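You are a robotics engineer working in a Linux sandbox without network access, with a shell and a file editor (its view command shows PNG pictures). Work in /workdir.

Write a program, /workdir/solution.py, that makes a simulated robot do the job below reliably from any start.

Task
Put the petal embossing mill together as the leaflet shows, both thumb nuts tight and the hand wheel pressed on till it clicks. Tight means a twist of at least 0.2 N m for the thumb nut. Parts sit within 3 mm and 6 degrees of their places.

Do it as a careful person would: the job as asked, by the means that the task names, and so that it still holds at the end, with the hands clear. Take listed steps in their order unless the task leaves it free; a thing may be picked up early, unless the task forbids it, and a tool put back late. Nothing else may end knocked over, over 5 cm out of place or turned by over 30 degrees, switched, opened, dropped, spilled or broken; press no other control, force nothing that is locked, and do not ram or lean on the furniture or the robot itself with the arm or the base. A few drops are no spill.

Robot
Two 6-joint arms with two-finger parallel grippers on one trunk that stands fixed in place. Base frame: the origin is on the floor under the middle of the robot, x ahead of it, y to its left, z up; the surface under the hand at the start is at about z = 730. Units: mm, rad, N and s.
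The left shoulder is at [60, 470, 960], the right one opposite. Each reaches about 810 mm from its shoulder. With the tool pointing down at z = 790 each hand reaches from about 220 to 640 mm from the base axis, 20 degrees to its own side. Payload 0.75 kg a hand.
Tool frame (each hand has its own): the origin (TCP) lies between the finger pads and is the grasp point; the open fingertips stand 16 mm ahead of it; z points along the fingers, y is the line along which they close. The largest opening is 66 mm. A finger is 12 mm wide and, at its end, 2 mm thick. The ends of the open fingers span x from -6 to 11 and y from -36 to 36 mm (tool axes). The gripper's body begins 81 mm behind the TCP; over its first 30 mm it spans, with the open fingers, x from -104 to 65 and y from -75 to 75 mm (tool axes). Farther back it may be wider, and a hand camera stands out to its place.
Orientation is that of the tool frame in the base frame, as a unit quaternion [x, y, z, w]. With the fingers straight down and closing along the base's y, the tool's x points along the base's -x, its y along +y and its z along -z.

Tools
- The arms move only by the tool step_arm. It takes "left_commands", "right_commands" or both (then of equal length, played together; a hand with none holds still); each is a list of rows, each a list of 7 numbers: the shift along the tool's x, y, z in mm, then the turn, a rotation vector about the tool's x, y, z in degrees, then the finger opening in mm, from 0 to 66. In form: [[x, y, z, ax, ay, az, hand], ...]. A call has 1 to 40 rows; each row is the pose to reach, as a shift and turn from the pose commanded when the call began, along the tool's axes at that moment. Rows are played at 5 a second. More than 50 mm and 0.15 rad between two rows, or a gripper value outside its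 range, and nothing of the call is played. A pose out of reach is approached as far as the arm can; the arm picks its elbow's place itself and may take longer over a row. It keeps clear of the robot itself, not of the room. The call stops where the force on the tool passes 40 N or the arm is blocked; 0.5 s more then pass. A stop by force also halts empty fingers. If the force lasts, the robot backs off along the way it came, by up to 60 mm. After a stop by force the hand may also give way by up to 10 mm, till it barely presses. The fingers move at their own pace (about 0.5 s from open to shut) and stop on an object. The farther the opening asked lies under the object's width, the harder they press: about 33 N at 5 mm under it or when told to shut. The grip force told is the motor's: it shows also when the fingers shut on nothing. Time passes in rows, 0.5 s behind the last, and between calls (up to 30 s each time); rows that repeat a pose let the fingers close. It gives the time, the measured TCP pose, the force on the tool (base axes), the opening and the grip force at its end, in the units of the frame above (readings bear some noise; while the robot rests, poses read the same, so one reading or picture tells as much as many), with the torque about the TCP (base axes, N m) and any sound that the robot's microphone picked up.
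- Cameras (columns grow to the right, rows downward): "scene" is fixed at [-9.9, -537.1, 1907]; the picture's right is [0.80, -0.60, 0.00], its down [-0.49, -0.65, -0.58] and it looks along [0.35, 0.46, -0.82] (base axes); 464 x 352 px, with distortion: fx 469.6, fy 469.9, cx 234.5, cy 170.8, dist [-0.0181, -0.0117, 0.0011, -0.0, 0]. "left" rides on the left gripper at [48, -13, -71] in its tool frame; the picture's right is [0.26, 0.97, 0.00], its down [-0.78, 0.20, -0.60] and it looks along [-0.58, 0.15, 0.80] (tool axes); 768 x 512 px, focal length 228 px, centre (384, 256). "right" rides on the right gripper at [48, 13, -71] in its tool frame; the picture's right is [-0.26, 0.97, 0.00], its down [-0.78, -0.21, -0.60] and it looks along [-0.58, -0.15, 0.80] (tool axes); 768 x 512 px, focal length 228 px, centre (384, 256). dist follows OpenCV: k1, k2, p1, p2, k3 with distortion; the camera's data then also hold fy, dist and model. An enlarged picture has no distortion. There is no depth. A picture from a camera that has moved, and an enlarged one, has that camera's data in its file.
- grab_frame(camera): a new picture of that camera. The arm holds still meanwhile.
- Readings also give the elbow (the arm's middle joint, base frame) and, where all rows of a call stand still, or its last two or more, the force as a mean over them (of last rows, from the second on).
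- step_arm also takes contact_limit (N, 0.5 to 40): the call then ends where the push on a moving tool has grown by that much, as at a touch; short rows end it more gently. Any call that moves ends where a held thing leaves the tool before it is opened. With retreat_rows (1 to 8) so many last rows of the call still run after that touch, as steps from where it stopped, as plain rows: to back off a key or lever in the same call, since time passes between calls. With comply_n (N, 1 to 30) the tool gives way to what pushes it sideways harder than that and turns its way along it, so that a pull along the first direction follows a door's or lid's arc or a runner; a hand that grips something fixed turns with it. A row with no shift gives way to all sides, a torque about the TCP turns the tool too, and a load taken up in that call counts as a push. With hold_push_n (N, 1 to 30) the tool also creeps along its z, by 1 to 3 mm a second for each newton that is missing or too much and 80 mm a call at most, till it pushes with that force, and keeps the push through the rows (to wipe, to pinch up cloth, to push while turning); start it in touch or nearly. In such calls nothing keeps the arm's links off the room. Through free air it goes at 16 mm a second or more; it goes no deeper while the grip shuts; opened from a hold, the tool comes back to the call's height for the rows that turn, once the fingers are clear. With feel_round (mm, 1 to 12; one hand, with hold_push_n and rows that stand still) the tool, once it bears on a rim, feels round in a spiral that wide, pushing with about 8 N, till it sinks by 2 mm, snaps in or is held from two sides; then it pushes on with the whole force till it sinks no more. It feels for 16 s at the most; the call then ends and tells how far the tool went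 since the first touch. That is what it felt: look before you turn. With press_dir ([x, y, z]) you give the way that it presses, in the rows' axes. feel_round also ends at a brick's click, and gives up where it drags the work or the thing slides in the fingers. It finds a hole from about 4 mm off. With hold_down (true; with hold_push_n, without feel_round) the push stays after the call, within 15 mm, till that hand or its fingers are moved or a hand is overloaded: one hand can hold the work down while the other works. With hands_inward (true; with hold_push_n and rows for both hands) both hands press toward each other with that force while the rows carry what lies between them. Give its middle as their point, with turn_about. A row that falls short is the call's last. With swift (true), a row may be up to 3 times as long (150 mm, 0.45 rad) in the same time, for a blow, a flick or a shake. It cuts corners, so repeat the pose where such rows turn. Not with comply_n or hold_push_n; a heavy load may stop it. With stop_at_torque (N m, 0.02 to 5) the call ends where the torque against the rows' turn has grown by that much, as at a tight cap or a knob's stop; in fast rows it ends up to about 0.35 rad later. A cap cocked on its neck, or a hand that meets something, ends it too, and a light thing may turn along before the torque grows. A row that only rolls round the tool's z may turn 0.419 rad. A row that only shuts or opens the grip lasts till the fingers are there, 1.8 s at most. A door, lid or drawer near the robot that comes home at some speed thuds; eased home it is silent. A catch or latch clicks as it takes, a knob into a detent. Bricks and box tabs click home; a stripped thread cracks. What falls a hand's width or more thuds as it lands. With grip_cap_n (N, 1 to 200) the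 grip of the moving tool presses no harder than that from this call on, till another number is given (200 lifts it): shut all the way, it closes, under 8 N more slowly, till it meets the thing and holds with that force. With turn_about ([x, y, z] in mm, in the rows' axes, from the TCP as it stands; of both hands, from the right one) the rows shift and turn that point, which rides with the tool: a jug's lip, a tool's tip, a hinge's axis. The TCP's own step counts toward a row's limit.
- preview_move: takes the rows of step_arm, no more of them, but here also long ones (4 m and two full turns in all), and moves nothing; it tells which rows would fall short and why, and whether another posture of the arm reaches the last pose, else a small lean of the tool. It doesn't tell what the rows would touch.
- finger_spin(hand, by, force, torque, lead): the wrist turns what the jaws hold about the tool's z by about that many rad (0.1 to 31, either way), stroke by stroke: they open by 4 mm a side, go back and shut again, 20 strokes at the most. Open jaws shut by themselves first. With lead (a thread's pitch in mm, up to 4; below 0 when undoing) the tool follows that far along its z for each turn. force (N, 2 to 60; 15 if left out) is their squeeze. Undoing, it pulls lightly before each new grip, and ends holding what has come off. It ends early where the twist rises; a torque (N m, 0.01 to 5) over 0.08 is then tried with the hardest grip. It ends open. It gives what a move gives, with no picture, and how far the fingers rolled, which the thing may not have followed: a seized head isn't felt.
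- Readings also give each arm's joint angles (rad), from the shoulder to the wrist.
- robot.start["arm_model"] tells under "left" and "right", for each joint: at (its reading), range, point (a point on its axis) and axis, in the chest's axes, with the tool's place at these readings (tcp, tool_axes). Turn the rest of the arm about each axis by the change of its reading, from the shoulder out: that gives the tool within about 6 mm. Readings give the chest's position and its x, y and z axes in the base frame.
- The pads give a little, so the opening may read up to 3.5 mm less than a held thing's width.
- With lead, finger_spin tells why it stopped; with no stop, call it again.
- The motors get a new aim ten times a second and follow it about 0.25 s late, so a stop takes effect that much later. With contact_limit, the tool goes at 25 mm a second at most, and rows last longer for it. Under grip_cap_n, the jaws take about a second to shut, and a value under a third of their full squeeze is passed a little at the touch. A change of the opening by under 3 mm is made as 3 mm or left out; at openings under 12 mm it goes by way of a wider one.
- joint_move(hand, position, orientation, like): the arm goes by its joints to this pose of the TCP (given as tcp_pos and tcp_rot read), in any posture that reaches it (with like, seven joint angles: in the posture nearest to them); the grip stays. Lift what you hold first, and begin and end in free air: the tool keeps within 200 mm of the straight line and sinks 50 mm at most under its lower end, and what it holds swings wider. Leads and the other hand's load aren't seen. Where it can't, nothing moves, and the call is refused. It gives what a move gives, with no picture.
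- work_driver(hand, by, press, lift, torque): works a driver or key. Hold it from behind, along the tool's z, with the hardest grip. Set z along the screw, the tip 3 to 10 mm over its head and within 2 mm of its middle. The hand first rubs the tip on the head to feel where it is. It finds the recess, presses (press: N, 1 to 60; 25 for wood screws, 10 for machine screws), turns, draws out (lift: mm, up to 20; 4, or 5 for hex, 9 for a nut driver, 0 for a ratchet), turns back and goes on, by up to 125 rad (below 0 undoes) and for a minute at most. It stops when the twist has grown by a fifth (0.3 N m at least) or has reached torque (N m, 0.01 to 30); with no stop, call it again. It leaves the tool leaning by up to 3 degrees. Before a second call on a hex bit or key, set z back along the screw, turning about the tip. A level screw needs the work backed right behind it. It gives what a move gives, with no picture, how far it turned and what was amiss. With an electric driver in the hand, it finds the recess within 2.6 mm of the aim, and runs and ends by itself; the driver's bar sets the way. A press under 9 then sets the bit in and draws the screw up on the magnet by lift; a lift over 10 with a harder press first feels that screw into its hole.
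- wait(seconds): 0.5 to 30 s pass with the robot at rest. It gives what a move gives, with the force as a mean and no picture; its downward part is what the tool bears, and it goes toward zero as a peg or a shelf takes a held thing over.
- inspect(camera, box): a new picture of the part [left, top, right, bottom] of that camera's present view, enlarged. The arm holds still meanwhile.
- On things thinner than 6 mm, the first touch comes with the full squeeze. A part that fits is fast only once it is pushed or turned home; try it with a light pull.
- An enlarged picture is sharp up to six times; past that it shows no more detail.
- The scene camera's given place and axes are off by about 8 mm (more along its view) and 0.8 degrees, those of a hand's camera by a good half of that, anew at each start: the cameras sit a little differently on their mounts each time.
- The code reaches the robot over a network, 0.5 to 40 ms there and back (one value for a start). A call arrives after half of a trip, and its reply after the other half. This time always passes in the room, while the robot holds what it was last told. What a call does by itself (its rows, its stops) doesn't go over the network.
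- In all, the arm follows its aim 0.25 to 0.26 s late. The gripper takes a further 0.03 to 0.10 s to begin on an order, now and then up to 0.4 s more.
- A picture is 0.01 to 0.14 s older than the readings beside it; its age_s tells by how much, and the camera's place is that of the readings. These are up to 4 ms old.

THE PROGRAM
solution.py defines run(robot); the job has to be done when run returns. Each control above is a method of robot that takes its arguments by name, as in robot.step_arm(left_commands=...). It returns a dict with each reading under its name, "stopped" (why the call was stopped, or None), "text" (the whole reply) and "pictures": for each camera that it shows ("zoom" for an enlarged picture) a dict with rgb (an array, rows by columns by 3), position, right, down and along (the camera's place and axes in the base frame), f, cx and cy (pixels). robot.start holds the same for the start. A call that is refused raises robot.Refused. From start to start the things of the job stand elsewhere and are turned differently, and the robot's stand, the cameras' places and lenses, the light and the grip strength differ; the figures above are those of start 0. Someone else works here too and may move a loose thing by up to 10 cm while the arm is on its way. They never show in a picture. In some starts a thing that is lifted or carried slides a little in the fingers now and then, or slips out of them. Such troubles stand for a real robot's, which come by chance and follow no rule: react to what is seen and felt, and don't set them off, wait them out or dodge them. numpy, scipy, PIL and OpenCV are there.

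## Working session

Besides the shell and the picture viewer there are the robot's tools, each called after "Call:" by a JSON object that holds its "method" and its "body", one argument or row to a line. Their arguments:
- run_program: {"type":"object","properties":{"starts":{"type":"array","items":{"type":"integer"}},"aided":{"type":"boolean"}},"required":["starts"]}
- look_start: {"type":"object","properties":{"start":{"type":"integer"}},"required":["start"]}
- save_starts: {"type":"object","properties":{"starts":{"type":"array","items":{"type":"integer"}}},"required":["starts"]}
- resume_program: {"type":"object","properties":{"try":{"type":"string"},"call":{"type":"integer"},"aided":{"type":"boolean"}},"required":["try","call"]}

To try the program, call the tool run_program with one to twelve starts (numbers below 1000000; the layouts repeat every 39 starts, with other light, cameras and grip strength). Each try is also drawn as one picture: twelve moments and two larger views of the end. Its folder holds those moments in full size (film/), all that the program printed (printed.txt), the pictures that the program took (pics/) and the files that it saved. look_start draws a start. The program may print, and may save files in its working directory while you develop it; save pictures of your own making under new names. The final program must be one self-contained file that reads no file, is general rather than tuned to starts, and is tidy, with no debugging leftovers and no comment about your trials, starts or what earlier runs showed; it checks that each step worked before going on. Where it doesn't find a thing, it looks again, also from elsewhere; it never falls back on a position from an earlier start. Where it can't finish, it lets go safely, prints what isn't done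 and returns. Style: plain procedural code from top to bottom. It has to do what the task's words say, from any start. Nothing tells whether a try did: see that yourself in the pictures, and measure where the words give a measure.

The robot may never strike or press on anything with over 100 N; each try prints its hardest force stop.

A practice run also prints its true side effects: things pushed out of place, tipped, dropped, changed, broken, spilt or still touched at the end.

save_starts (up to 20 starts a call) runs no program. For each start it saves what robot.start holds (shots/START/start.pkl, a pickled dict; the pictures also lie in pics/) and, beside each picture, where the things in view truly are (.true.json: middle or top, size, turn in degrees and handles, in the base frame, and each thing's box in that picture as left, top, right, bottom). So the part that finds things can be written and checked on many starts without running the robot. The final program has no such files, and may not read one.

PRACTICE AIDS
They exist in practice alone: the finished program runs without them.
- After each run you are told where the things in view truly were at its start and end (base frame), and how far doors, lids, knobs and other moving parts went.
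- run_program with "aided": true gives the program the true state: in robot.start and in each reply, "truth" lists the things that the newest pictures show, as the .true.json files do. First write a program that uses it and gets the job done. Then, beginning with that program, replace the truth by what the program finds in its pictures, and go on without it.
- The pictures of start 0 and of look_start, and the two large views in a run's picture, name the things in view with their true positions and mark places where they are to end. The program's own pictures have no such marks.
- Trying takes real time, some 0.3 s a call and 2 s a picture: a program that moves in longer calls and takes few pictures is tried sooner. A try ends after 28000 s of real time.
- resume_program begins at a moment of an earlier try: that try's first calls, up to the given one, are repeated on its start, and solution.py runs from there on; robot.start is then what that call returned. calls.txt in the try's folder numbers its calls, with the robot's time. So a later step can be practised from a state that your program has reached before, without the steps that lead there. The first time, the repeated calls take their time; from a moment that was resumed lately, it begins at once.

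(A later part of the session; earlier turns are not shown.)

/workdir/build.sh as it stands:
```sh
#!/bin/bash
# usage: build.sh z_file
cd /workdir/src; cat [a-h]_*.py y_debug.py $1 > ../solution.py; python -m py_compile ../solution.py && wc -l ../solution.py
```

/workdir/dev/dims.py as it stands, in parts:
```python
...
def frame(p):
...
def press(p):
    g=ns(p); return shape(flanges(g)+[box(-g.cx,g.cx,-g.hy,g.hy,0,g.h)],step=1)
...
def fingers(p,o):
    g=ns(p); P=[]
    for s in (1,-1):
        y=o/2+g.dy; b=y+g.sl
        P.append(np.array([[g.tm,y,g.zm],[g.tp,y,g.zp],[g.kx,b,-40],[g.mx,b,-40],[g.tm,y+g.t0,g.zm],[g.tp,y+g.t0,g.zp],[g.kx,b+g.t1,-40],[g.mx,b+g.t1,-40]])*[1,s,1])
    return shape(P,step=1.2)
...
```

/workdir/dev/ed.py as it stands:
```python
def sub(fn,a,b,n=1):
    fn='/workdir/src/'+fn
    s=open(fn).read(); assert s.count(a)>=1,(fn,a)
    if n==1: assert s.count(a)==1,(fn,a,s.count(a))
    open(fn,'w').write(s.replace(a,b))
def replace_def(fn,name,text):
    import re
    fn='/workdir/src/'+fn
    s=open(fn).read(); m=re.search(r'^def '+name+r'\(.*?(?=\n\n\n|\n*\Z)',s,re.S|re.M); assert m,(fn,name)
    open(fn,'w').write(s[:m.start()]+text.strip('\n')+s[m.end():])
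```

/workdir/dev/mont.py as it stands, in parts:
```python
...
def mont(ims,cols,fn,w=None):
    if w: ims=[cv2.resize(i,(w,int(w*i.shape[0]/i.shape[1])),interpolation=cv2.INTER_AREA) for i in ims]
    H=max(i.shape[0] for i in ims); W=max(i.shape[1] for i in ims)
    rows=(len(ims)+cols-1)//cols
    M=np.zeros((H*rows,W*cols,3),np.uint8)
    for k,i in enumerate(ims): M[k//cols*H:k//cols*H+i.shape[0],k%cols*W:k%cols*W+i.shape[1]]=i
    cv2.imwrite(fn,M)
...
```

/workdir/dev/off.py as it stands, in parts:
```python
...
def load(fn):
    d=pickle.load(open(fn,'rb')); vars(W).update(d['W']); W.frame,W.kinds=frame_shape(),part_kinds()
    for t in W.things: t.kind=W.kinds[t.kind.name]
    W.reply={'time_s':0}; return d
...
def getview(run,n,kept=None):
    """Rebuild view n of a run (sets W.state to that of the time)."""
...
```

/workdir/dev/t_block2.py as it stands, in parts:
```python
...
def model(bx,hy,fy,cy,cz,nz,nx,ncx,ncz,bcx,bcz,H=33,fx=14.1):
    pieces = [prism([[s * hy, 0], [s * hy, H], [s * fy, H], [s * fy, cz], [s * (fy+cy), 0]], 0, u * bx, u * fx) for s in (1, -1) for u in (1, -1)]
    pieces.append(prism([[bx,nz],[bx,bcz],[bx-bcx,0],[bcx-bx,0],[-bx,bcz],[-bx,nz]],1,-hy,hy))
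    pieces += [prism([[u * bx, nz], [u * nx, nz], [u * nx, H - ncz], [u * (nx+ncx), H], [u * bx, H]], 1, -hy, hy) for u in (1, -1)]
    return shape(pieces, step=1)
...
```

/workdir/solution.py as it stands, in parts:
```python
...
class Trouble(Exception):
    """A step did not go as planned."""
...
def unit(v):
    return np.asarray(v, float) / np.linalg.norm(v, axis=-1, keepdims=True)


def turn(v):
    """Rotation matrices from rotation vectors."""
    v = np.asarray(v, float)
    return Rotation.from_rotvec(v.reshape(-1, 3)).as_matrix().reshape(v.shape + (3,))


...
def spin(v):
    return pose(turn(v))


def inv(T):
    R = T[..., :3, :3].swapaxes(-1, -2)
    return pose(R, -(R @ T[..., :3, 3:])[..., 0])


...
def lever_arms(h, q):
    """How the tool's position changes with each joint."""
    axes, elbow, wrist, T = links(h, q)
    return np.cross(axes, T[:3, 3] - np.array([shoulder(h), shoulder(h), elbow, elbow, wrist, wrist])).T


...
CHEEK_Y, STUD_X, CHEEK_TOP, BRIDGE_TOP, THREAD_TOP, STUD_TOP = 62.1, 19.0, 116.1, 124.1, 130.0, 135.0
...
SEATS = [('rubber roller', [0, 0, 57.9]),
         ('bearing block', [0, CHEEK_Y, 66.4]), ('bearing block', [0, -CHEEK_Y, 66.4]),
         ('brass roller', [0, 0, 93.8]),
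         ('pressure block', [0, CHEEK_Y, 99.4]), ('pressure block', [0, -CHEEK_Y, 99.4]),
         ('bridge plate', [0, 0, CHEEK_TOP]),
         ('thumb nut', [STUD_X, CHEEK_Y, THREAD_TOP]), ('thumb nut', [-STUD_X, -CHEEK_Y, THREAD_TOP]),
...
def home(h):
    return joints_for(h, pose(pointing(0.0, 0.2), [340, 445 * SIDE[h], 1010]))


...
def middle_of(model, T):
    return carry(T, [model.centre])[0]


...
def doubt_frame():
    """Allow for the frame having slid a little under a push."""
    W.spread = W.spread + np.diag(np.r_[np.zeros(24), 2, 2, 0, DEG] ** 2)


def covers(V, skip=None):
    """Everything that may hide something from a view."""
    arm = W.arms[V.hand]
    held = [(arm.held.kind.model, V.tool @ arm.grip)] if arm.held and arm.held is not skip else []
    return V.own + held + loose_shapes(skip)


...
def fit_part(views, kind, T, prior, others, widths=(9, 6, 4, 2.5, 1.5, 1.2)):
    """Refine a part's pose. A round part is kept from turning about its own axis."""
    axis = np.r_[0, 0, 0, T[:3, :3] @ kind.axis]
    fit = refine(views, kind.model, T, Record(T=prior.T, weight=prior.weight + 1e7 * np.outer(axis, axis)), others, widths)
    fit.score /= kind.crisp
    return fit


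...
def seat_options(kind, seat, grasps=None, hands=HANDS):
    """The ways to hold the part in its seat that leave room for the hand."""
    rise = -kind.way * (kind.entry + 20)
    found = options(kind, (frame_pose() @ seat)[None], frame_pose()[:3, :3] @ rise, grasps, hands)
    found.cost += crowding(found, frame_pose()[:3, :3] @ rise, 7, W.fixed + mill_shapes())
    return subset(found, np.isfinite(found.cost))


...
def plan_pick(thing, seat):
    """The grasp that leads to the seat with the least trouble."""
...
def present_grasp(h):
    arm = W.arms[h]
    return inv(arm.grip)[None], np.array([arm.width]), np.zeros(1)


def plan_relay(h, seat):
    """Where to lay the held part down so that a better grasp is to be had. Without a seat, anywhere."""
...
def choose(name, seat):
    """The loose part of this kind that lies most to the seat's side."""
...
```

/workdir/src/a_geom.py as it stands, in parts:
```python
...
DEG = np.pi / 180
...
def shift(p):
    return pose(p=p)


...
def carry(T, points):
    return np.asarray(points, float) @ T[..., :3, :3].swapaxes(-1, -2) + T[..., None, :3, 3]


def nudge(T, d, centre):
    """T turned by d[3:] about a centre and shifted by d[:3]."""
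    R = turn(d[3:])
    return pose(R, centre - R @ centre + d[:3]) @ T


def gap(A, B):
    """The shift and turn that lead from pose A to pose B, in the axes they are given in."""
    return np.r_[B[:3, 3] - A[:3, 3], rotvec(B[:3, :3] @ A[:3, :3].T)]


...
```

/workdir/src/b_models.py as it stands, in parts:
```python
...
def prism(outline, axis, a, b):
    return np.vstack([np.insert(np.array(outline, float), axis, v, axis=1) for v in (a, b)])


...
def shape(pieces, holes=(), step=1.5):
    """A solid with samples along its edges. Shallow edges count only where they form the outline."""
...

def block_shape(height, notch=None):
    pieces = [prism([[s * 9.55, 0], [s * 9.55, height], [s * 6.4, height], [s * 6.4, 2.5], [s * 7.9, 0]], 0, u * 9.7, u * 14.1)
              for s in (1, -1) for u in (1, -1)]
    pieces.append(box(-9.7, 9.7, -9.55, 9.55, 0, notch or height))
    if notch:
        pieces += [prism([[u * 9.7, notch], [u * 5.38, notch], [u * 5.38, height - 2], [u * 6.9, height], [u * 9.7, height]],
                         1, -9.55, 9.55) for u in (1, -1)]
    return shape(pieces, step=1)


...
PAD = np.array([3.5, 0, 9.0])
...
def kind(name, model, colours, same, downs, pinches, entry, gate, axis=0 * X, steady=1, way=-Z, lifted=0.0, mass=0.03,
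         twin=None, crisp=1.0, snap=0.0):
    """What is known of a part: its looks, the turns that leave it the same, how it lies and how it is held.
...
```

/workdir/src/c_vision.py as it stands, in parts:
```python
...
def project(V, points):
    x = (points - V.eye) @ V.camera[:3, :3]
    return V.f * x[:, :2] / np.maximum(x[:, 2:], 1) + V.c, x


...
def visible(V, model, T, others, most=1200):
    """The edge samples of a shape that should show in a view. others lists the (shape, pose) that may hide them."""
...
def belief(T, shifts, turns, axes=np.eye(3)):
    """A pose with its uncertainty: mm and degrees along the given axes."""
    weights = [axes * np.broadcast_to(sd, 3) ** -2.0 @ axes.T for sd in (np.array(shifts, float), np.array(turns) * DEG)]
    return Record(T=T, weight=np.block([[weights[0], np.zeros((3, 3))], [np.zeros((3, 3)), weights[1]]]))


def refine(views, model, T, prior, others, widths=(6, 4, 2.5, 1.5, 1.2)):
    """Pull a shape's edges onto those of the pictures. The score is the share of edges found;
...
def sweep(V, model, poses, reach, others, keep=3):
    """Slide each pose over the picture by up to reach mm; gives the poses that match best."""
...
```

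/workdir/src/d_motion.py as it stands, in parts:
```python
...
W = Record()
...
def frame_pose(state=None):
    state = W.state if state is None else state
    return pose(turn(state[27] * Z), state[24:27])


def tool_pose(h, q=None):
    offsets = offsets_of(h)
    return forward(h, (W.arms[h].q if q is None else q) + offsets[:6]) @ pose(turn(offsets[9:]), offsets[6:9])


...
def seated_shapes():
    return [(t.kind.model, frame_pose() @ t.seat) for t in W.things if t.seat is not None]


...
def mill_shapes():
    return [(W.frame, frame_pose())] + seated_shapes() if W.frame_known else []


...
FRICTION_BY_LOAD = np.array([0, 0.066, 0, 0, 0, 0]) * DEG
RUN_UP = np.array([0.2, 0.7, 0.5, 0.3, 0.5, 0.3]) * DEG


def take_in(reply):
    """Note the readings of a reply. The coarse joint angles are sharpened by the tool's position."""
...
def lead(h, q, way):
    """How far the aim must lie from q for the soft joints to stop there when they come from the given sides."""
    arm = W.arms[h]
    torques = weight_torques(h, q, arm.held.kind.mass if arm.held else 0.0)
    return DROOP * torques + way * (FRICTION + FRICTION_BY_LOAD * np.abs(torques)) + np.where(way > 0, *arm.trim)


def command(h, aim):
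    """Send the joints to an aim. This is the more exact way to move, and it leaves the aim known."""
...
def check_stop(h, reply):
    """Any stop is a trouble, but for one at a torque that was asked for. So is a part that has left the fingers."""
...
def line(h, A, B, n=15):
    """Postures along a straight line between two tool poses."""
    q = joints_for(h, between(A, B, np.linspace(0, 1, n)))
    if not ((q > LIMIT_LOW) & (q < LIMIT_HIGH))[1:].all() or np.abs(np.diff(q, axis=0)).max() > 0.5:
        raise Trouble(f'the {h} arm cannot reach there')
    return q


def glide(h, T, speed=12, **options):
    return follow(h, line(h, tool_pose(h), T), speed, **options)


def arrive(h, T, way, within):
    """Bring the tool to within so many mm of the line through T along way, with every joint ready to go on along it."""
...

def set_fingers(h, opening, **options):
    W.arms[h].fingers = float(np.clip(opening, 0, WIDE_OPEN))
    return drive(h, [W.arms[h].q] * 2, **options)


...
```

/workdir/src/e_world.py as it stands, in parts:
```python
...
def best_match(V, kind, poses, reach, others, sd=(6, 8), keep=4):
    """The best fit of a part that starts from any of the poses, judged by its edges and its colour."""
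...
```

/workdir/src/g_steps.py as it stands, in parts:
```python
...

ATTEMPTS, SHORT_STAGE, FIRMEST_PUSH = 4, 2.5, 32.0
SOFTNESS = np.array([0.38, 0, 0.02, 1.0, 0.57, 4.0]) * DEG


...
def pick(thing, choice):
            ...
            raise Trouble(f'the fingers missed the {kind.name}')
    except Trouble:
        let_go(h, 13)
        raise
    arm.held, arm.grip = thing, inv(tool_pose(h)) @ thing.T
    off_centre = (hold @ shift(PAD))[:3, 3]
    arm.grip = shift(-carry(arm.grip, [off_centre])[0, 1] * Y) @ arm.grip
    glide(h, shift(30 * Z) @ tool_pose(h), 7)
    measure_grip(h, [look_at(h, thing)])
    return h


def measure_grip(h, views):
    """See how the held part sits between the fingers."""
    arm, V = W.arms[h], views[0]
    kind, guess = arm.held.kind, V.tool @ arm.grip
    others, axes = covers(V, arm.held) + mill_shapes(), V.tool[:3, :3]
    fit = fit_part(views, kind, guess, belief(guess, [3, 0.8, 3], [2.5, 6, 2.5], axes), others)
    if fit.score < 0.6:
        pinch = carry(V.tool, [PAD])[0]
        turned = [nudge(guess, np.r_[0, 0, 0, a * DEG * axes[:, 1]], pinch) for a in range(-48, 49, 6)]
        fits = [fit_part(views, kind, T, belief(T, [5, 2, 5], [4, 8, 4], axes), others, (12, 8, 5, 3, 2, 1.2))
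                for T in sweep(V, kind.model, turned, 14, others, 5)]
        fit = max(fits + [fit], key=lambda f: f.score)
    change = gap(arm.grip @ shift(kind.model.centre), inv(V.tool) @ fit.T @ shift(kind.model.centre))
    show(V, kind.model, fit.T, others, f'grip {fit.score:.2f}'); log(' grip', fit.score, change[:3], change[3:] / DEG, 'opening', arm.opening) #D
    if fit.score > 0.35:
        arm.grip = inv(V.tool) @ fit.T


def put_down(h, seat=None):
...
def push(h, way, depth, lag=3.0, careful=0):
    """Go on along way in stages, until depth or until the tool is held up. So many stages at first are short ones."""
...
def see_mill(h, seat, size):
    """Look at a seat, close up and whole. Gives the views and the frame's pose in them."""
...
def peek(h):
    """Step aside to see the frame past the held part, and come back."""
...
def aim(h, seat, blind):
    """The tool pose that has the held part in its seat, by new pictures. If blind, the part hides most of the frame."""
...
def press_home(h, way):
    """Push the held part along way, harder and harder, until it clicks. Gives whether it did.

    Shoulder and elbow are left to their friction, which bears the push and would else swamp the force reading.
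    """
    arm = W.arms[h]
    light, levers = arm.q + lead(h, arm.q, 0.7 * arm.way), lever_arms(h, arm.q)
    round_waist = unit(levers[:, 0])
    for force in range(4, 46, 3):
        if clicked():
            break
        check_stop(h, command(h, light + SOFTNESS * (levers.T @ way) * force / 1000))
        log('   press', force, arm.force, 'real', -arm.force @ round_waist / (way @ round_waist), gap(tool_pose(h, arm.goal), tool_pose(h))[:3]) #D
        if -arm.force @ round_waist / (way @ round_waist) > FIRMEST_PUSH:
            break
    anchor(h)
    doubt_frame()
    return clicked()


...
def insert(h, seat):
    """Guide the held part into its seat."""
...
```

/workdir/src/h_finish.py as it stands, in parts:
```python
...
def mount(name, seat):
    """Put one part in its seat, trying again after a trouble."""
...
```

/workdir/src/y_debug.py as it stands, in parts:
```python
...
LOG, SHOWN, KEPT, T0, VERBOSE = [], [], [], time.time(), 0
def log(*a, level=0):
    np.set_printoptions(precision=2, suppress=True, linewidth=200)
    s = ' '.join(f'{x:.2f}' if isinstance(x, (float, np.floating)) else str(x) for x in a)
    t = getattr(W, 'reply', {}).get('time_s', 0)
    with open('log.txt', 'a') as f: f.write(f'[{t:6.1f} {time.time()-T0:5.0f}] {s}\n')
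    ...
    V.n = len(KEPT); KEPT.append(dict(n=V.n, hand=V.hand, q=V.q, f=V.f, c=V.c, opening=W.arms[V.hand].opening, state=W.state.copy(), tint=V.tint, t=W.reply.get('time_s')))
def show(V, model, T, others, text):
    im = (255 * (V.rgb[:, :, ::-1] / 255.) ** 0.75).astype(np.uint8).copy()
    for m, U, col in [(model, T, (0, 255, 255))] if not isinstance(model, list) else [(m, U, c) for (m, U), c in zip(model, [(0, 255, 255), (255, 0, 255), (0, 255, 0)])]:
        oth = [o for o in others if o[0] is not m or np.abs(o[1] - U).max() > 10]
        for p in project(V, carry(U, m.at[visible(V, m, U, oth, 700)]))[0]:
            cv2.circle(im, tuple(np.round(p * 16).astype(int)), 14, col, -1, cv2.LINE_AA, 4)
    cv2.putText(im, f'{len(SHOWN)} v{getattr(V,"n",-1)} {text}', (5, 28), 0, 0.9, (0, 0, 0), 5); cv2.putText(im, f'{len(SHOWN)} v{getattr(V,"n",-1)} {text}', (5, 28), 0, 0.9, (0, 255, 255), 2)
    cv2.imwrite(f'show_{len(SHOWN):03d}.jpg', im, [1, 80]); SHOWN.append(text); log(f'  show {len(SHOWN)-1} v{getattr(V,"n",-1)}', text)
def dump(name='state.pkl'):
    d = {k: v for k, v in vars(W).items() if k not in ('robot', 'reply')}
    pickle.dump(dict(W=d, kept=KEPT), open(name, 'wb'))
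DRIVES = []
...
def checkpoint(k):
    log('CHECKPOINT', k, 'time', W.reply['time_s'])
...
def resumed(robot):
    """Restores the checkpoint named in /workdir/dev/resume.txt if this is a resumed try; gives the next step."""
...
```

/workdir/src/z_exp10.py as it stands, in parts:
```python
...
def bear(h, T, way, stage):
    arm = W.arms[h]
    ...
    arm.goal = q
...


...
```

View /tmp/m.jpg

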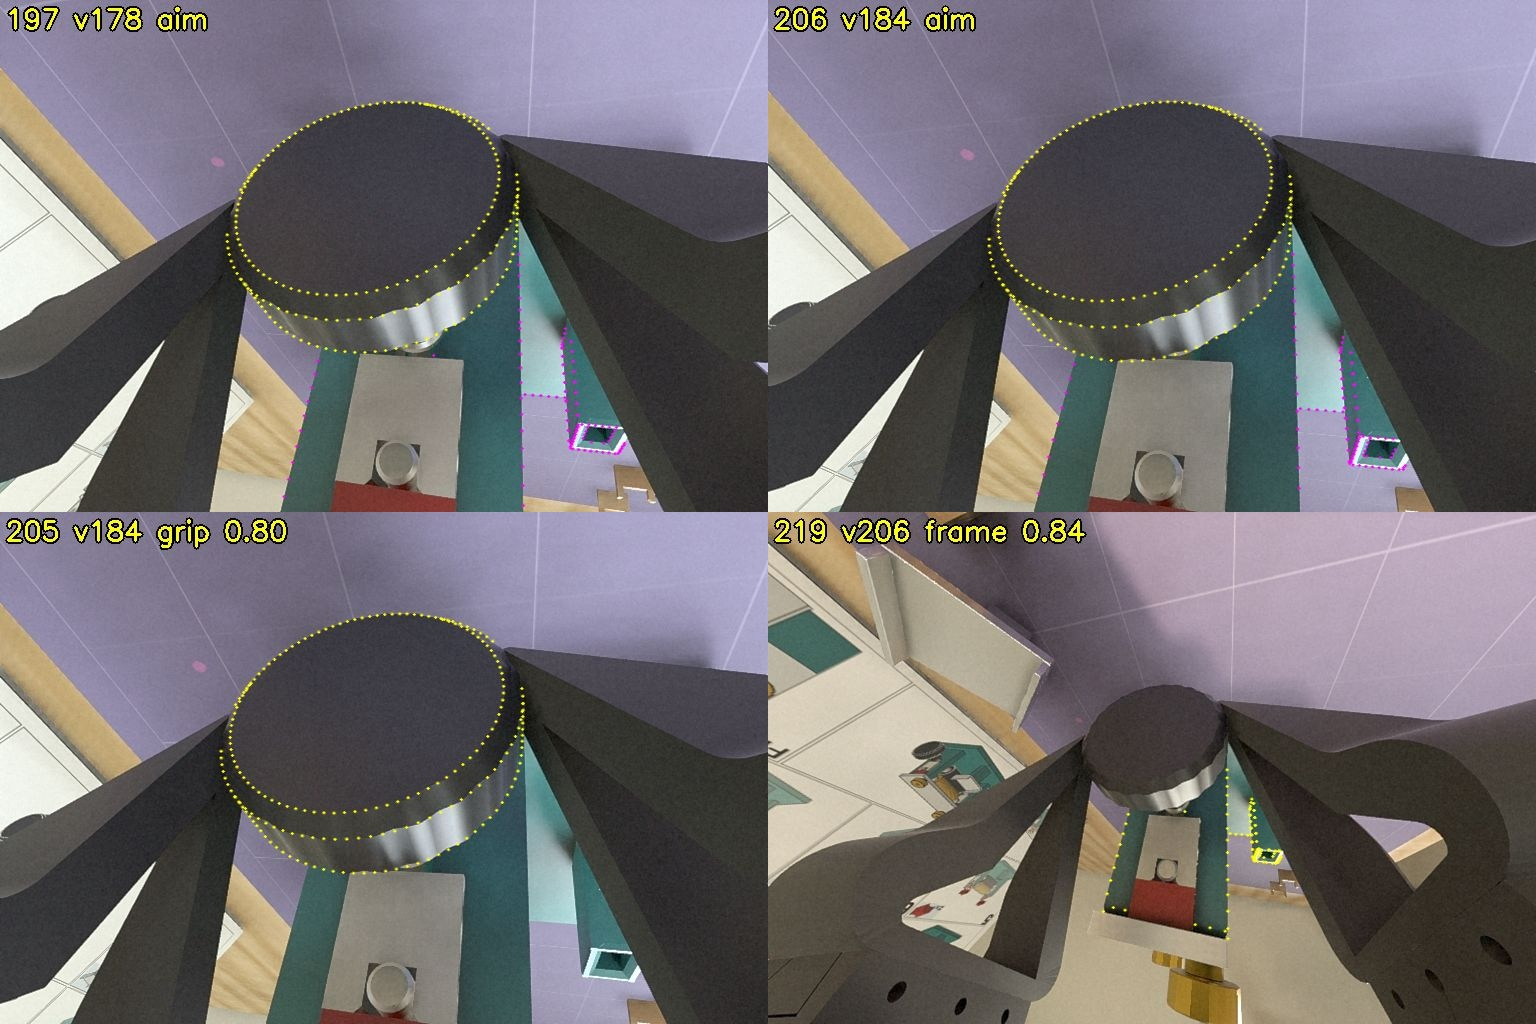

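```bash
cd /workdir && cat dev/ed.py && python - <<'E'
import sys; sys.path.insert(0,'dev')
from ed import *
replace_def('src/b_models.py','block_shape','''def block_shape(height, notch=None):
    pieces = [prism([[s * 9.55, 0], [s * 9.55, height], [s * 6.4, height], [s * 6.4, 1.4], [s * 7.6, 0]], 0, u * 9.55, u * 14.1)
              for s in (1, -1) for u in (1, -1)]
    pieces.append(prism([[u * x, z] for u in (1, -1) for x, z in ((8.3, 0), (9.55, 1.4), (9.55, notch or height))], 1, -9.55, 9.55))
    if notch:
        pieces += [prism([[u * 9.55, notch], [u * 5.38, notch], [u * 5.38, height - 1.6], [u * 6.8, height], [u * 9.55, height]],
                         1, -9.55, 9.55) for u in (1, -1)]
    return shape(pieces, step=1)
''')
E
./build.sh z_test2.py; cat > /tmp/a.py <<'E'
import sys,re; sys.path.insert(0,'/workdir/dev')
from off import *
rows=pickle.load(open('/tmp/beari.pkl','rb'))
last=None
for i,(run,n,T,k) in enumerate(rows):
    if run!=last: d=load(f'runs/{run}/state.pkl'); last=run; kind=W.kinds['bearing block']
    if k!='grip' or (rows[i-1][3]=='grip' and rows[i-2][3]=='grip'): continue
    V=getview(run,n,d['kept']); ax=V.tool[:3,:3]; pinch=carry(V.tool,[PAD])[0]; others=V.own+[(W.frame,frame_pose())]
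    out=[]; t0=time.time()
    for a in range(-9,10,3):
        U=nudge(T,np.r_[0,0,0,a*DEG*ax[:,1]],pinch)
        fits=[refine([V],kind.model,X_,belief(X_,[3,1,3],[2,2,2],ax),others,(4,2.5,1.5,1.2)) for X_ in sweep(V,kind.model,[U],5,others,1)]
        f=max(fits,key=lambda f:f.evidence); g=ax.T@gap(T@shift(kind.model.centre),f.T@shift(kind.model.centre)).reshape(2,3).T
        out.append(f'{g[1,1]/DEG:5.1f}/{f.evidence:4.0f}')
    print(run[4:],n,*out,f'{time.time()-t0:.1f}')
E
python /tmp/a.py
```

```text
def sub(fn,a,b,n=1):
    fn='/workdir/src/'+fn
    s=open(fn).read(); assert s.count(a)>=1,(fn,a)
    if n==1: assert s.count(a)==1,(fn,a,s.count(a))
    open(fn,'w').write(s.replace(a,b))
def replace_def(fn,name,text):
    import re
    fn='/workdir/src/'+fn
    s=open(fn).read(); m=re.search(r'^def '+name+r'\(.*?(?=\n\n\n|\n*\Z)',s,re.S|re.M); assert m,(fn,name)
    open(fn,'w').write(s[:m.start()]+text.strip('\n')+s[m.end():])
1901 ../solution.py
start18 47  -7.1/   5  -0.1/ 442  -0.0/ 447   0.1/ 457   0.5/ 484   7.7/ 140   8.0/ 142 0.1
start18 48  -4.6/ 128  -6.2/ -13  -0.1/ 440   0.0/ 441   0.2/ 439   7.2/ 174   8.0/ 187 0.2
start18 58  -2.6/ 399  -0.1/ 625  -0.0/ 626   0.0/ 627   0.1/ 626   0.2/ 624   8.8/ 253 0.1
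start18 60  -2.5/ 383  -0.1/ 597  -0.1/ 597   0.0/ 597   0.1/ 597   7.9/ 238   9.7/ 227 0.1
start18 63  -4.2/ 281  -0.5/ 504  -0.4/ 506  -0.3/ 507   2.0/ 416   3.4/ 373   5.3/ 323 0.2
start18 64  -5.9/ 209  -0.8/ 352  -0.2/ 352   0.4/ 342   1.1/ 331   4.9/ 298   9.3/ 283 0.2
start1 41  -4.3/ 130  -0.1/ 553  -0.1/ 559  -0.0/ 555   0.0/ 552   7.2/  95   7.4/  93 0.1
start1 42  -7.0/  46  -0.2/ 436  -0.1/ 436   0.0/ 437   0.1/ 434   0.2/ 432   9.2/  42 0.2
start1 57  -2.7/ 442  -1.9/ 476  -1.2/ 495   0.0/ 515   0.5/ 511   0.9/ 507   1.9/ 469 0.1
start1 58  -6.2/ 269  -4.1/ 294  -2.0/ 314  -0.4/ 322   1.1/ 316   3.1/ 287   4.9/ 287 0.2
start0 42  -0.5/ 505  -0.4/ 510  -0.1/ 498   0.0/ 501   2.2/ 457   5.6/ 390   5.8/ 391 0.1
start0 44  -0.6/ 479  -0.5/ 393  -0.2/ 377  -0.0/ 380   0.1/ 384   6.0/ 281   6.1/ 282 0.1
start0 47  -5.0/ 321  -0.1/ 777  -0.0/ 777   0.1/ 780   0.1/ 782   0.2/ 784   8.6/ 270 0.1
start0 48  -5.9/ 267  -0.8/ 452  -0.5/ 458   0.2/ 473   0.4/ 477   3.5/ 389   7.7/ 277 0.2
start4 50  -7.9/  42  -0.3/ 582  -0.2/ 580  -0.2/ 577  -0.1/ 584   7.2/ 257   7.9/ 218 0.1
start4 51  -8.4/ 114  -0.3/ 468  -0.2/ 471  -0.1/ 477   0.1/ 473   6.9/ 223   7.3/ 217 0.2
start4 61  -6.0/  98  -0.1/ 578  -0.1/ 587  -0.0/ 584   0.0/ 585   7.3/ 242   7.5/ 236 0.2
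start4 62  -8.2/ 120  -0.2/ 484  -0.1/ 485   0.0/ 489   0.1/ 490   6.7/ 244   7.9/ 246 0.2
start9 65  -1.4/ 430  -0.2/ 503  -0.1/ 508  -0.0/ 511   0.1/ 523   5.0/ 351   4.3/ 323 0.1
start9 66  -4.3/ 125  -4.4/ 160  -0.2/ 307  -0.0/ 308   0.2/ 310   0.4/ 305   4.5/ 214 0.1
start9 80  -4.6/ 320  -4.5/ 317  -0.1/ 669  -0.0/ 676   0.1/ 691   4.4/ 326   5.6/ 289 0.1
start9 81  -4.7/ 157  -4.5/ 156  -0.1/ 351   0.3/ 369   0.9/ 388   1.1/ 385   5.3/ 239 0.2
start12 46  -9.1/ -97  -0.1/ 761  -0.1/ 757  -0.0/ 745   0.0/ 743   7.3/ 100   7.5/ 101 0.1
start12 47  -0.3/ 478  -0.2/ 484  -0.1/ 488  -0.0/ 490   0.1/ 490   0.1/ 486   8.5/  81 0.1
start12 57  -2.4/ 242  -1.3/ 321  -0.2/ 649  -0.1/ 660   0.3/ 692   5.5/ 232   5.7/ 246 0.1
start12 58  -3.4/ 187  -0.1/ 448   0.0/ 455   0.2/ 454   0.4/ 454   0.5/ 451   5.6/ 200 0.2Traceback (most recent call last):
  File "<stdin>", line 3, in <module>
  File "/workdir/dev/ed.py", line 9, in replace_def
    s=open(fn).read(); m=re.search(r'^def '+name+r'\(.*?(?=\n\n\n|\n*\Z)',s,re.S|re.M); assert m,(fn,name)
      ~~~~^^^^
FileNotFoundError: [Errno 2] No such file or directory: '/workdir/src/src/b_models.py'
```

```bash
cd /workdir && python - <<'E'
import sys; sys.path.insert(0,'dev')
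from ed import *
replace_def('b_models.py','block_shape','''def block_shape(height, notch=None):
    pieces = [prism([[s * 9.55, 0], [s * 9.55, height], [s * 6.4, height], [s * 6.4, 1.4], [s * 7.6, 0]], 0, u * 9.55, u * 14.1)
              for s in (1, -1) for u in (1, -1)]
    pieces.append(prism([[u * x, z] for u in (1, -1) for x, z in ((8.3, 0), (9.55, 1.4), (9.55, notch or height))], 1, -9.55, 9.55))
    if notch:
        pieces += [prism([[u * 9.55, notch], [u * 5.38, notch], [u * 5.38, height - 1.6], [u * 6.8, height], [u * 9.55, height]],
                         1, -9.55, 9.55) for u in (1, -1)]
    return shape(pieces, step=1)
''')
E
./build.sh z_test2.py; python /tmp/a.py | sed -n '1p;5,6p;9,10p;13,14p;21,22p'; python dev/t_block.py "pressure block" 026_start9 026_start12 026_start4| grep -v settle | tr '\n' ';'
```

```text
1901 ../solution.py
start18 47 -10.1/ -16   0.5/ 729   0.5/ 731   0.6/ 733   0.6/ 734   7.0/ 156   7.1/ 159 0.1
start18 63  -2.7/ 511   0.1/ 686   0.2/ 696   0.3/ 702   0.4/ 698   5.1/ 412   5.6/ 352 0.1
start18 64  -5.7/ 200   0.1/ 393   0.3/ 396   0.6/ 399   0.8/ 394   9.0/ 304   9.3/ 307 0.2
start1 57  -1.2/ 515  -0.7/ 532  -0.1/ 545   0.3/ 548   0.7/ 541   1.1/ 531   1.3/ 511 0.1
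start1 58  -5.7/ 262  -3.6/ 290  -1.4/ 311   0.1/ 325   1.3/ 320   2.8/ 298   4.4/ 254 0.2
start0 47  -2.7/ 620  -0.0/ 983   0.1/ 986   0.1/ 986   0.1/ 986   0.2/ 984  13.6/ 267 0.1
start0 48  -3.8/ 358   0.0/ 579   0.2/ 584   0.3/ 580   0.5/ 585   3.5/ 470   7.1/ 322 0.2
start9 80  -5.4/ 248  -0.9/ 415   0.6/ 928   0.7/ 926   0.7/ 924   4.9/ 461   5.1/ 463 0.1
start9 81  -4.2/ 172  -3.9/ 176   0.6/ 493   0.7/ 494   0.8/ 494   0.9/ 495   5.0/ 341 0.2
026_start9 102 0.84 0.78;026_start9 103 0.83 0.82;026_start9 105 0.83 0.82;026_start9 113 0.88 0.83;026_start9 114 0.82 0.85;026_start9 116 0.83 0.85;026_start12 79 0.81 0.81;026_start12 80 0.80 0.79;026_start12 82 0.78 0.78;026_start12 90 0.73 0.8;026_start12 91 0.68 0.75;026_start12 93 0.71 0.74;
```

```bash
cd /workdir && cat > /tmp/b.py <<'E'
import sys,re; sys.path.insert(0,'/workdir/dev')
from off import *
from mont import *
rows=pickle.load(open('/tmp/press.pkl','rb'))
ims=[]
def big(V,m,T,size=500):
    p=project(V,carry(T,m.corners))[0]; c=(p.min(0)+p.max(0))/2; r=int(np.ptp(p,axis=0).max()/2+8); s=size/(2*r)
    raw=(255*(V.rgb[:,:,::-1]/255.)**0.65).astype(np.uint8)
    A=np.array([[s,0,size/2-s*c[0]],[0,s,size/2-s*c[1]]])
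    im=cv2.warpAffine(raw,A,(size,size),flags=cv2.INTER_CUBIC)
    for q in project(V,carry(T,m.at[visible(V,m,T,V.own,3000)]))[0]: cv2.circle(im,tuple(np.round((A@[*q,1])*16).astype(int)),14,(0,255,255),-1,cv2.LINE_AA,4)
    return im
for i in (2,7,17):
    run,n,T,k=rows[i]
    d=load(f'runs/{run}/state.pkl'); V=getview(run,n,d['kept']); m=W.kinds['pressure block'].model
    f=refine([V],m,T,belief(T,3,1.5),V.own,(4,2.5,1.5,1.2)); T=f.T; print(f.score)
    ims.append(big(V,m,T))
for run,n in (('026_start12',174),('026_start12',175),('026_start9',202)):
    d=load(f'runs/{run}/state.pkl'); V=getview(run,n,d['kept']); kind=W.kinds['hand wheel']; T=V.tool@W.arms['right'].grip
    f=best_match(V,kind,[T]+[nudge(T,np.r_[0,0,0,a*DEG*V.tool[:3,1]],carry(V.tool,[PAD])[0]) for a in (-3,3,-6,6)],25,V.own); print(f.score, gap(T,f.T))
    ims.append(big(V,kind.model,f.T))
mont(ims,3,'/tmp/m.jpg')
E
python /tmp/b.py
```

```text
0.7804834794865311
0.8337534875048492
0.7949550335935609
0.3948889520674473 [ 1.86 -3.32 -8.43  0.02  0.01 -0.07]
0.8616920424400994 [ 0.21 -0.02  0.77 -0.03 -0.    0.02]
0.9226484629407324 [ 0.02  0.06 -0.08 -0.    0.   -0.  ]
```

View /tmp/m.jpg

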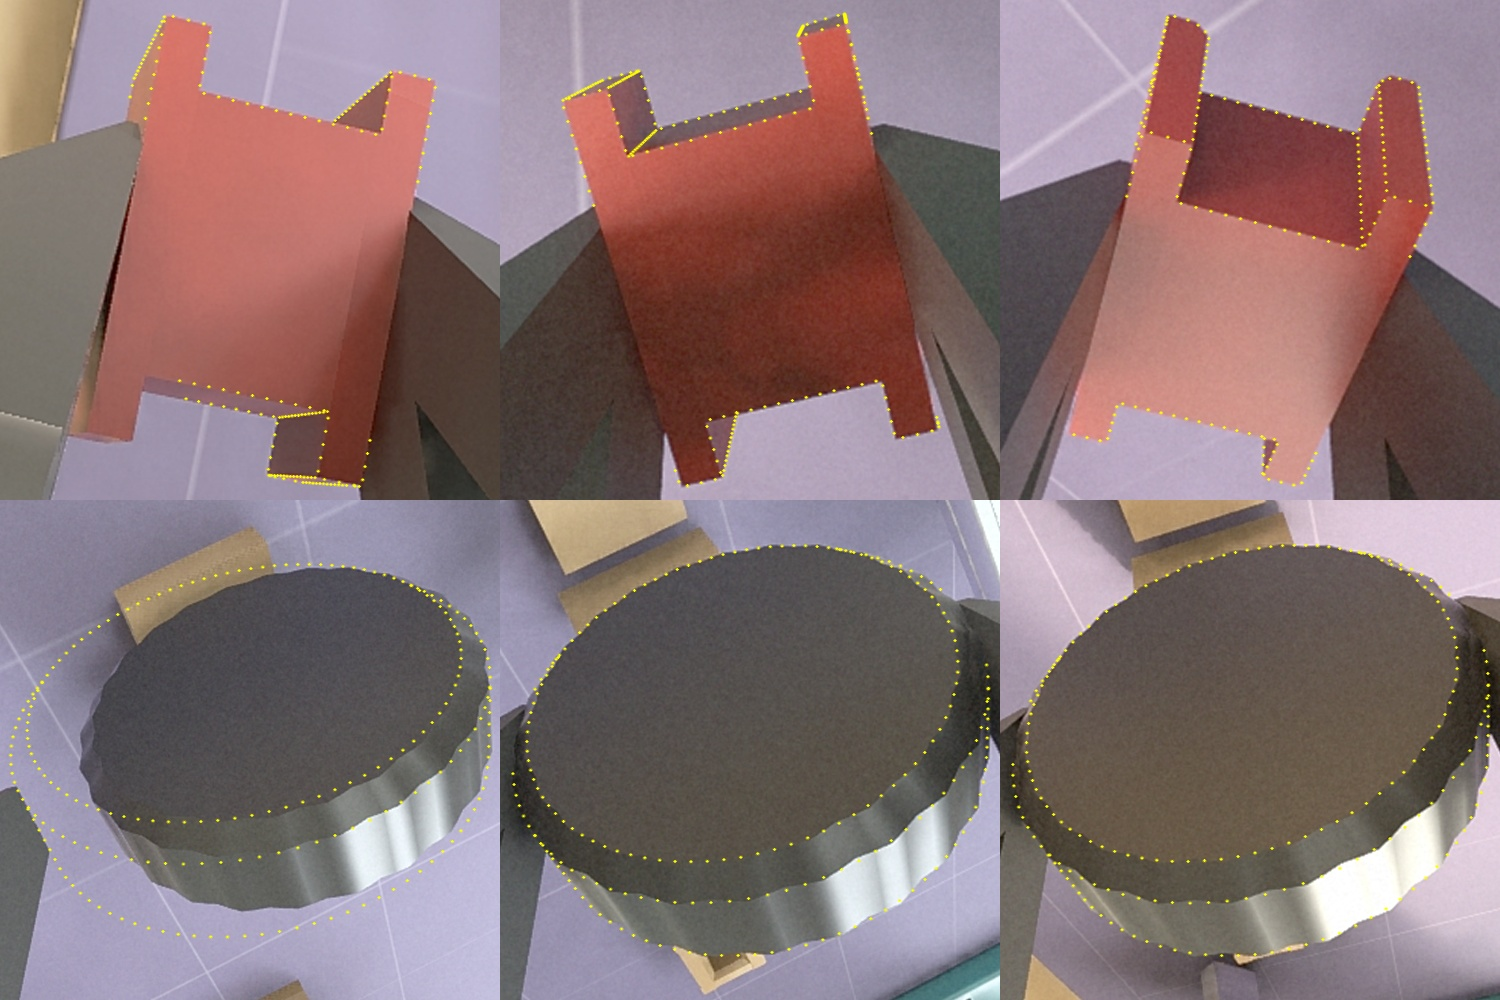

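```bash
cd /workdir && python - <<'E'
import sys; sys.path.insert(0,'dev')
from ed import *
sub('d_motion.py',"RUN_UP = np.array([0.2, 0.7, 0.5, 0.3, 0.5, 0.3]) * DEG\n","RUN_UP = np.array([0.2, 0.7, 0.5, 0.3, 0.5, 0.3]) * DEG\nSOFTNESS = np.array([0.38, 0.15, 0.12, 1.0, 0.57, 4.0]) * DEG\n")
sub('d_motion.py',"def set_fingers(",'''def bear(h, T, force, motion):
    """Let the tool, held up at T, bear on with a force, every joint ready to go on along motion."""
    arm = W.arms[h]
    arm.goal, beyond = line(h, T, shift(motion) @ T, 2)
    arm.way = np.where(beyond >= arm.goal, 1, -1)
    check_stop(h, command(h, arm.goal + lead(h, arm.goal, arm.way) + SOFTNESS * (force @ lever_arms(h, arm.goal)) / 1000))


def set_fingers(''')
sub('g_steps.py',"SOFTNESS = np.array([0.38, 0, 0.02, 1.0, 0.57, 4.0]) * DEG\n","")
sub('g_steps.py',"light + SOFTNESS * (levers.T @ way) * force / 1000","light + SOFTNESS * [1, 0, 0.17, 1, 1, 1] * (levers.T @ way) * force / 1000")
replace_def('g_steps.py','measure_grip','''def measure_grip(h, views):
    """See how the held part sits between the fingers. It may have swung about the line between them."""
    arm, V = W.arms[h], views[0]
    kind, guess = arm.held.kind, V.tool @ arm.grip
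    others, axes, pinch = covers(V, arm.held) + mill_shapes(), V.tool[:3, :3], carry(V.tool, [PAD])[0]
    fits = [fit_part(views, kind, guess, belief(guess, [3, 0.8, 3], 1.5, axes), others, (4, 2.5, 1.5, 1.2))]
    for swings, reach, widths in (((0, -4, 4), 5, (4, 2.5, 1.5, 1.2)), (range(-48, 49, 6), 14, (9, 6, 4, 2.5, 1.5, 1.2))):
        swung = [nudge(guess, np.r_[0, 0, 0, a * DEG * axes[:, 1]], pinch) for a in swings]
        fits += [fit_part(views, kind, T, belief(T, [4, 1.2, 4], [2, 3, 2], axes), others, widths)
                 for T in sweep(V, kind.model, swung, reach, others, 5)]
        fit = max(fits, key=lambda f: f.evidence + 0.12 * abs(f.evidence) * (f is fits[0]))
        if fit.score > 0.62:
            break
    change = gap(arm.grip @ shift(kind.model.centre), inv(V.tool) @ fit.T @ shift(kind.model.centre)) #D
    show(V, kind.model, fit.T, others, f'grip {fit.score:.2f}'); log(' grip', fit.score, fit is fits[0], change[:3], change[3:] / DEG, 'opening', arm.opening) #D
    if fit.score > 0.35:
        arm.grip = inv(V.tool) @ fit.T
''')
replace_def('g_steps.py','aim','''def aim(h, seat):
    """The tool pose that has the held part in its seat, by new pictures, and whether they show more than a sliver of the frame."""
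    arm = W.arms[h]
    model = arm.held.kind.model
    here, there = middle_of(model, tool_pose(h) @ arm.grip), middle_of(model, frame_pose() @ seat)
    views, F = see_mill(h, 0.7 * here + 0.3 * there, 1.3 * model.radius + 0.4 * np.linalg.norm(here - there) + 8)
    seen = F is not None
    if not seen:
        F = refine(views, W.frame, frame_pose(), belief(frame_pose(), 0.4, 0.15), covers(views[0]) + seated_shapes(), (3, 2, 1.2)).T
        log(' sliver', gap(frame_pose(), F)[:3], gap(frame_pose(), F)[3:] / DEG) #D
    measure_grip(h, views)
    show(views[0], [(model, views[0].tool @ arm.grip), (W.frame, F)], None, covers(views[0]) + mill_shapes(), 'aim') #D
    return F @ seat @ inv(arm.grip), seen
''')
replace_def('g_steps.py','insert','''def short_of(h, T, way):
    return gap(tool_pose(h), T)[:3] @ way


def coax(h, T, way, short):
    """Bear lightly on a part that is held up on its way to T and urge it to every side in turn. Gives whether it went on."""
    enough = max(short_of(h, T, way) - 3, short)
    for k in range(12):
        side = (k > 0) * (1.2 + 0.15 * k) * turn(2.4 * k * way) @ unit(np.cross(way, X))
        bear(h, shift(side - short_of(h, T, way) * way) @ T, 5 * way + side, way + side / 2)
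        log('   coax', k, 'side', side, 'left', gap(tool_pose(h), T)[:3], gap(tool_pose(h), T)[3:] / DEG, 'force', W.arms[h].force) #D
        if short_of(h, T, way) < enough:
            break
    went_on = short_of(h, T, way) < enough
    bear(h, shift(-short_of(h, T, way) * way) @ T, 0 * way, way)
    return went_on


def work_in(h, T, way, short):
    """Take the tool along way until it is at most so short of T, or stuck."""
    for careful in (2, 0, 0, 0, 0, 0, 0, 0):
        push(h, way, short_of(h, T, way) + 3, careful=careful)
        if short_of(h, T, way) < short or not coax(h, T, way, short) or short_of(h, T, way) < short:
            break


def insert(h, seat):
    """Guide the held part into its seat."""
    kind, W.heard = W.arms[h].held.kind, ''
    T, seen = aim(h, seat)
    if not seen:
        peek(h)
        T = aim(h, seat)[0]
    way = frame_pose()[:3, :3] @ kind.way
    outside = shift(-(kind.entry + 15) * way) @ T
    try:
        arrive(h, shift(-(kind.entry + 6) * way) @ T, way, 1.2)
        if kind.entry > kind.gate + 5:
            glide(h, shift(-(kind.gate + 4) * way) @ T, 7)
        for attempt in range(2):
            T = aim(h, seat)[0]
            arrive(h, shift(-kind.gate * way) @ T, way, 0.55)
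            work_in(h, T, way, 1.5 + kind.snap)
            left = short_of(h, aim(h, seat)[0], way)
            log(' pushed', kind.name, 'of', kind.gate, 'left', left) #D
            if left < 2.5 + kind.snap and (not kind.snap or press_home(h, way)):
                return
            glide(h, shift(-(kind.gate + 2 - left) * way) @ tool_pose(h), 5)
        raise Trouble(f'the {kind.name} does not go in')
    except Trouble:
        glide(h, shift(short_of(h, outside, way) * way) @ tool_pose(h), 6)
        raise
''')
sub('y_debug.py',"def show(V, model, T, others, text):\n","FITS = []\ndef show(V, model, T, others, text):\n    FITS.append((getattr(V, 'n', -1), text, T if T is not None else [U for m, U in model], V.camera))\n")
sub('y_debug.py',"dict(W=d, kept=KEPT)","dict(W=d, kept=KEPT, fits=FITS)")
E
cat > src/z_exp12.py <<'E'


def true_places(h):
    if 'truth' not in W.robot.start: return
    r = W.robot.inspect(camera=h, box=[134, 90, 634, 422])
    log('   truth', [(t['name'][:7], t['centre'], t.get('yaw'), t.get('tilt')) for t in r.get('truth', []) if t['name'] == 'mill frame' or (t['centre'][2] > 780 and t['name'] in (W.arms[h].held.kind.name, 'rubber roller', 'brass vein roller'))])
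plain_insert = insert
def insert(h, seat):
    kind, rng = W.arms[h].held.kind, np.random.default_rng(1)
    T, seen = aim(h, seat)
    way = frame_pose()[:3, :3] @ kind.way
    arrive(h, shift(-(kind.entry + 6) * way) @ T, way, 1.2)
    if kind.entry > kind.gate + 5:
        glide(h, shift(-(kind.gate + 4) * way) @ T, 7)
    for trial, (r, tilt) in enumerate([(0, 0), (0, 0), (1.2, 0), (1.2, 1.5), (1.2, 1.5), (2, 0), (2, 0), (2, 2), (0, 4), (0, 4)]):
        T = aim(h, seat)[0]
        u = unit(np.cross(way, X))
        d = np.r_[r * turn(2.4 * trial * way) @ u, tilt * DEG * turn(1.7 * trial * way) @ u]
        T = nudge(T, d, middle_of(kind.model, T @ W.arms[h].grip))
        arrive(h, shift(-kind.gate * way) @ T, way, 0.55)
        if trial < 2:
            true_places(h); log('   believed', middle_of(kind.model, tool_pose(h) @ W.arms[h].grip), frame_pose()[:3, 3], 'miss', gap(tool_pose(h), T)[:3])
        t0 = W.reply['time_s']
        work_in(h, T, way, 1.5 + kind.snap)
        own = short_of(h, T, way)
        left = short_of(h, aim(h, seat)[0], way)
        log('TRIAL', trial, d[:3], d[3:] / DEG, 'own', own, 'left', left, 'secs', W.reply['time_s'] - t0)
        glide(h, shift(-(kind.gate + 2 - left) * way) @ tool_pose(h), 5)
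    glide(h, shift(-(kind.entry + 20 - kind.gate) * way) @ tool_pose(h), 7)
    plain_insert(h, seat)


def run(robot):
    try:
        k = resumed(robot)
        if k == 9: doubt_frame()
        name, place = SEATS[k]
        log('=====', k, name)
        mount(name, shift(place))
        take_in(robot.wait(seconds=0.5)); checkpoint(k + 1)
        print('DONE')
    except Trouble as t:
        log('GAVE UP', t); print('GAVE UP', t)
    finally:
        dump()
E
sed -i 's/    troubles += 1\n//' src/h_finish.py; ./build.sh z_exp12.py; sed -i 's/^ATTEMPTS, SHORT_STAGE, FIRMEST_PUSH = 4,/ATTEMPTS, SHORT_STAGE, FIRMEST_PUSH = 1,/' solution.py; cat dev/resume.txt; python - <<'E'
import json,glob
j=json.load(open('/workdir/shots/4/pics/000_scene.true.json')); print(type(j)); print(json.dumps(j)[:1500])
E
```

```text
1959 ../solution.py
026_start18 026_start1 026_start12 026_start9 026_start4 026_start0 022_start7 020_start7 018_start7 016_start7 015_start7 014_start7 013_start7 013_start12 013_start0<class 'dict'>
{"time_s": 0.0, "things": [{"name": "rubber roller", "centre": [290.0, 460.0, 763.0], "size": [33.0, 33.0, 165.0], "yaw": 140.0, "tilt": 90, "foot_top_z": [746.0, 779.0], "box": [153, 128, 176, 158]}, {"name": "brass vein roller", "centre": [290.0, -110.0, 763.0], "size": [33.0, 33.0, 146.0], "yaw": 179.0, "tilt": 90, "foot_top_z": [746.0, 779.0], "box": [254, 258, 270, 291]}, {"name": "bearing block", "centre": [526.0, 237.0, 755.0], "size": [19.0, 28.0, 33.0], "yaw": 0.0, "tilt": 0, "foot_top_z": [739.0, 772.0], "box": [257, 153, 267, 168]}, {"name": "pressure block", "centre": [190.0, 175.0, 739.0], "size": [19.0, 28.0, 16.0], "yaw": 139.0, "tilt": 90, "foot_top_z": [730.0, 749.0]}, {"name": "bearing block", "centre": [287.0, 191.0, 755.0], "size": [19.0, 28.0,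 33.0], "yaw": -123.0, "tilt": 0, "foot_top_z": [739.0, 772.0], "box": [193, 187, 204, 201]}, {"name": "pressure block", "centre": [350.0, -114.0, 747.0], "size": [19.0, 28.0, 16.0], "yaw": 93.0, "tilt": 0, "foot_top_z": [739.0, 755.0], "box": [267, 256, 281, 270]}, {"name": "bridge plate", "centre": [470.0, 450.0, 753.0], "size": [152.0, 56.0, 8.0], "yaw": -90.0, "tilt": 0, "foot_top_z": [749.0, 757.0], "box": [198, 118, 220, 147]}, {"name": "feed table", "centre": [505.0, -59.0, 761.0], "size": [58.0, 50.0, 44.0], "yaw": 178.0, "tilt": 0, "foot_top_z": [739.0, 783.0], "box": [298, 208, 328, 231]}, {"name": "thumb nut", "centre": [525.0, 174.0, 746.0], "size": [27.0, 27.0, 15.0], "yaw": -45.0, "tilt": 0, "foot_top_z
```

```bash
cd /workdir && cat > dev/t_plan.py <<'E'
import sys,re; sys.path.insert(0,'/workdir/dev')
from off import *
d=load('/workdir/runs/026_start4/state_0.pkl')
B0=W.board.copy(); fixed0,leaf0,hold0=W.fixed,W.leaflet,W.holders
rel=[(t.kind,inv(B0)@t.T) for t in W.things if t.kind.lifted]
NAMES={'brass vein roller':'brass roller'}
def setup(n,rng):
    J=json.load(open(f'/workdir/shots/{n}/pics/000_scene.true.json'))['things']
    b=[t for t in J if t['name']=='purple craft board'][0]['centre']
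    B=shift([b[0],b[1],739.]); M=B@inv(B0); W.board=B
    W.state=np.r_[np.zeros(24),b[0]+30,b[1],739,0]
    W.fixed=[fixed0[0]]+[(m,M@T) for m,T in fixed0[1:]]; W.leaflet=[(m,M@T) for m,T in leaf0]; W.holders=[(m,M@T) for m,T in hold0]
    W.things=[Record(kind=k,T=B@T,seat=None) for k,T in rel]
    for t in J:
        k=W.kinds.get(t['name'])
        if k is None or k.lifted: continue
        h=t['foot_top_z'][1]-t['foot_top_z'][0]
        r=k.rests[0] if t['tilt']<60 else min(k.rests[1:],key=lambda R:abs(np.ptp(carry(R,k.model.corners)[:,2])-h))
        T=shift([*t['centre'][:2],t['foot_top_z'][0]])@spin((t['yaw']+90)*DEG*Z)@r
        W.things.append(Record(kind=k,T=T,seat=None,tilt=t['tilt']))
    for h,a in W.arms.items(): a.held=None; a.q=home(h)
if __name__=='__main__':
  S.log=lambda *a,**k:None
  for n in map(int,sys.argv[1:]):
    setup(n,None); out=[]; t0=time.time()
    for name,place in SEATS:
        seat=shift(place); thing=choose(name,seat); at=middle_of(thing.kind.model,thing.T)[:2].round(); steps=[]
        try:
            for _ in range(4):
                c=plan_pick(thing,seat); arm=W.arms[c.h]
                arm.held,arm.grip,arm.width=thing,inv(c.T)@thing.T,c.width
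                f=seat_options(thing.kind,seat,present_grasp(c.h),[c.h])
                steps.append(f'{c.h[0]}{c.cost:.1f}')
                if len(f.cost):
                    i=np.argmin(f.cost); steps.append(f'>{f.cost[i]:.1f}/{np.arccos(-f.T[i,2,2])/DEG:.0f}d'); arm.held=None; break
                r=plan_relay(c.h,seat); thing.T=shift(-3*Z)@r.T@arm.grip; arm.held=None
            else: steps.append('LOOP')
        except Trouble as t:
            steps.append(f'FAIL {t} at {at} tilt {getattr(thing,"tilt",0)}')
            for a in W.arms.values(): a.held=None
        thing.seat=seat if name!='thumb nut' else shift((BRIDGE_TOP-THREAD_TOP)*Z)@seat
        out.append(name[:4]+':'+','.join(steps))
    print(n,W.state[24:26],f'{time.time()-t0:.0f}s',' | '.join(out),flush=True)
E
cp solution.py /tmp/sol_bak.py; (python dev/t_plan.py $(seq 0 19) > /tmp/plan.txt 2>&1 &); sleep 25; cat /tmp/plan.txt
```

```text
0 [560.  30.] 5s rubb:l2.2,>1.5/33d | bear:l7.3,l1.2,>0.8/30d | bear:r2.1,>1.4/45d | bras:r5.5,>4.4/60d | pres:l2.6,>1.9/22d | pres:FAIL there is no way to take the pressure block at [642. -72.] tilt 0 | brid:l3.3,>2.1/45d | thum:l1.4,>0.5/30d | thum:r1.4,>0.6/30d | hand:r0.6,>0.3/33d | feed:l0.8,>0.5/30d
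1 [510.  80.] 9s rubb:l1.0,>0.3/21d | bear:l0.5,>0.4/8d | bear:l8.5,l1.8,>1.3/53d | bras:FAIL there is no way to take the brass roller at [ 390. -207.] tilt 0 | pres:l1.3,>1.0/8d | pres:r5.4,>3.3/38d | brid:l0.6,>0.4/22d | thum:l1.0,>0.1/15d | thum:l1.4,>0.3/23d | hand:r0.5,>0.3/33d | feed:r4.4,l0.3,>0.2/15d
```

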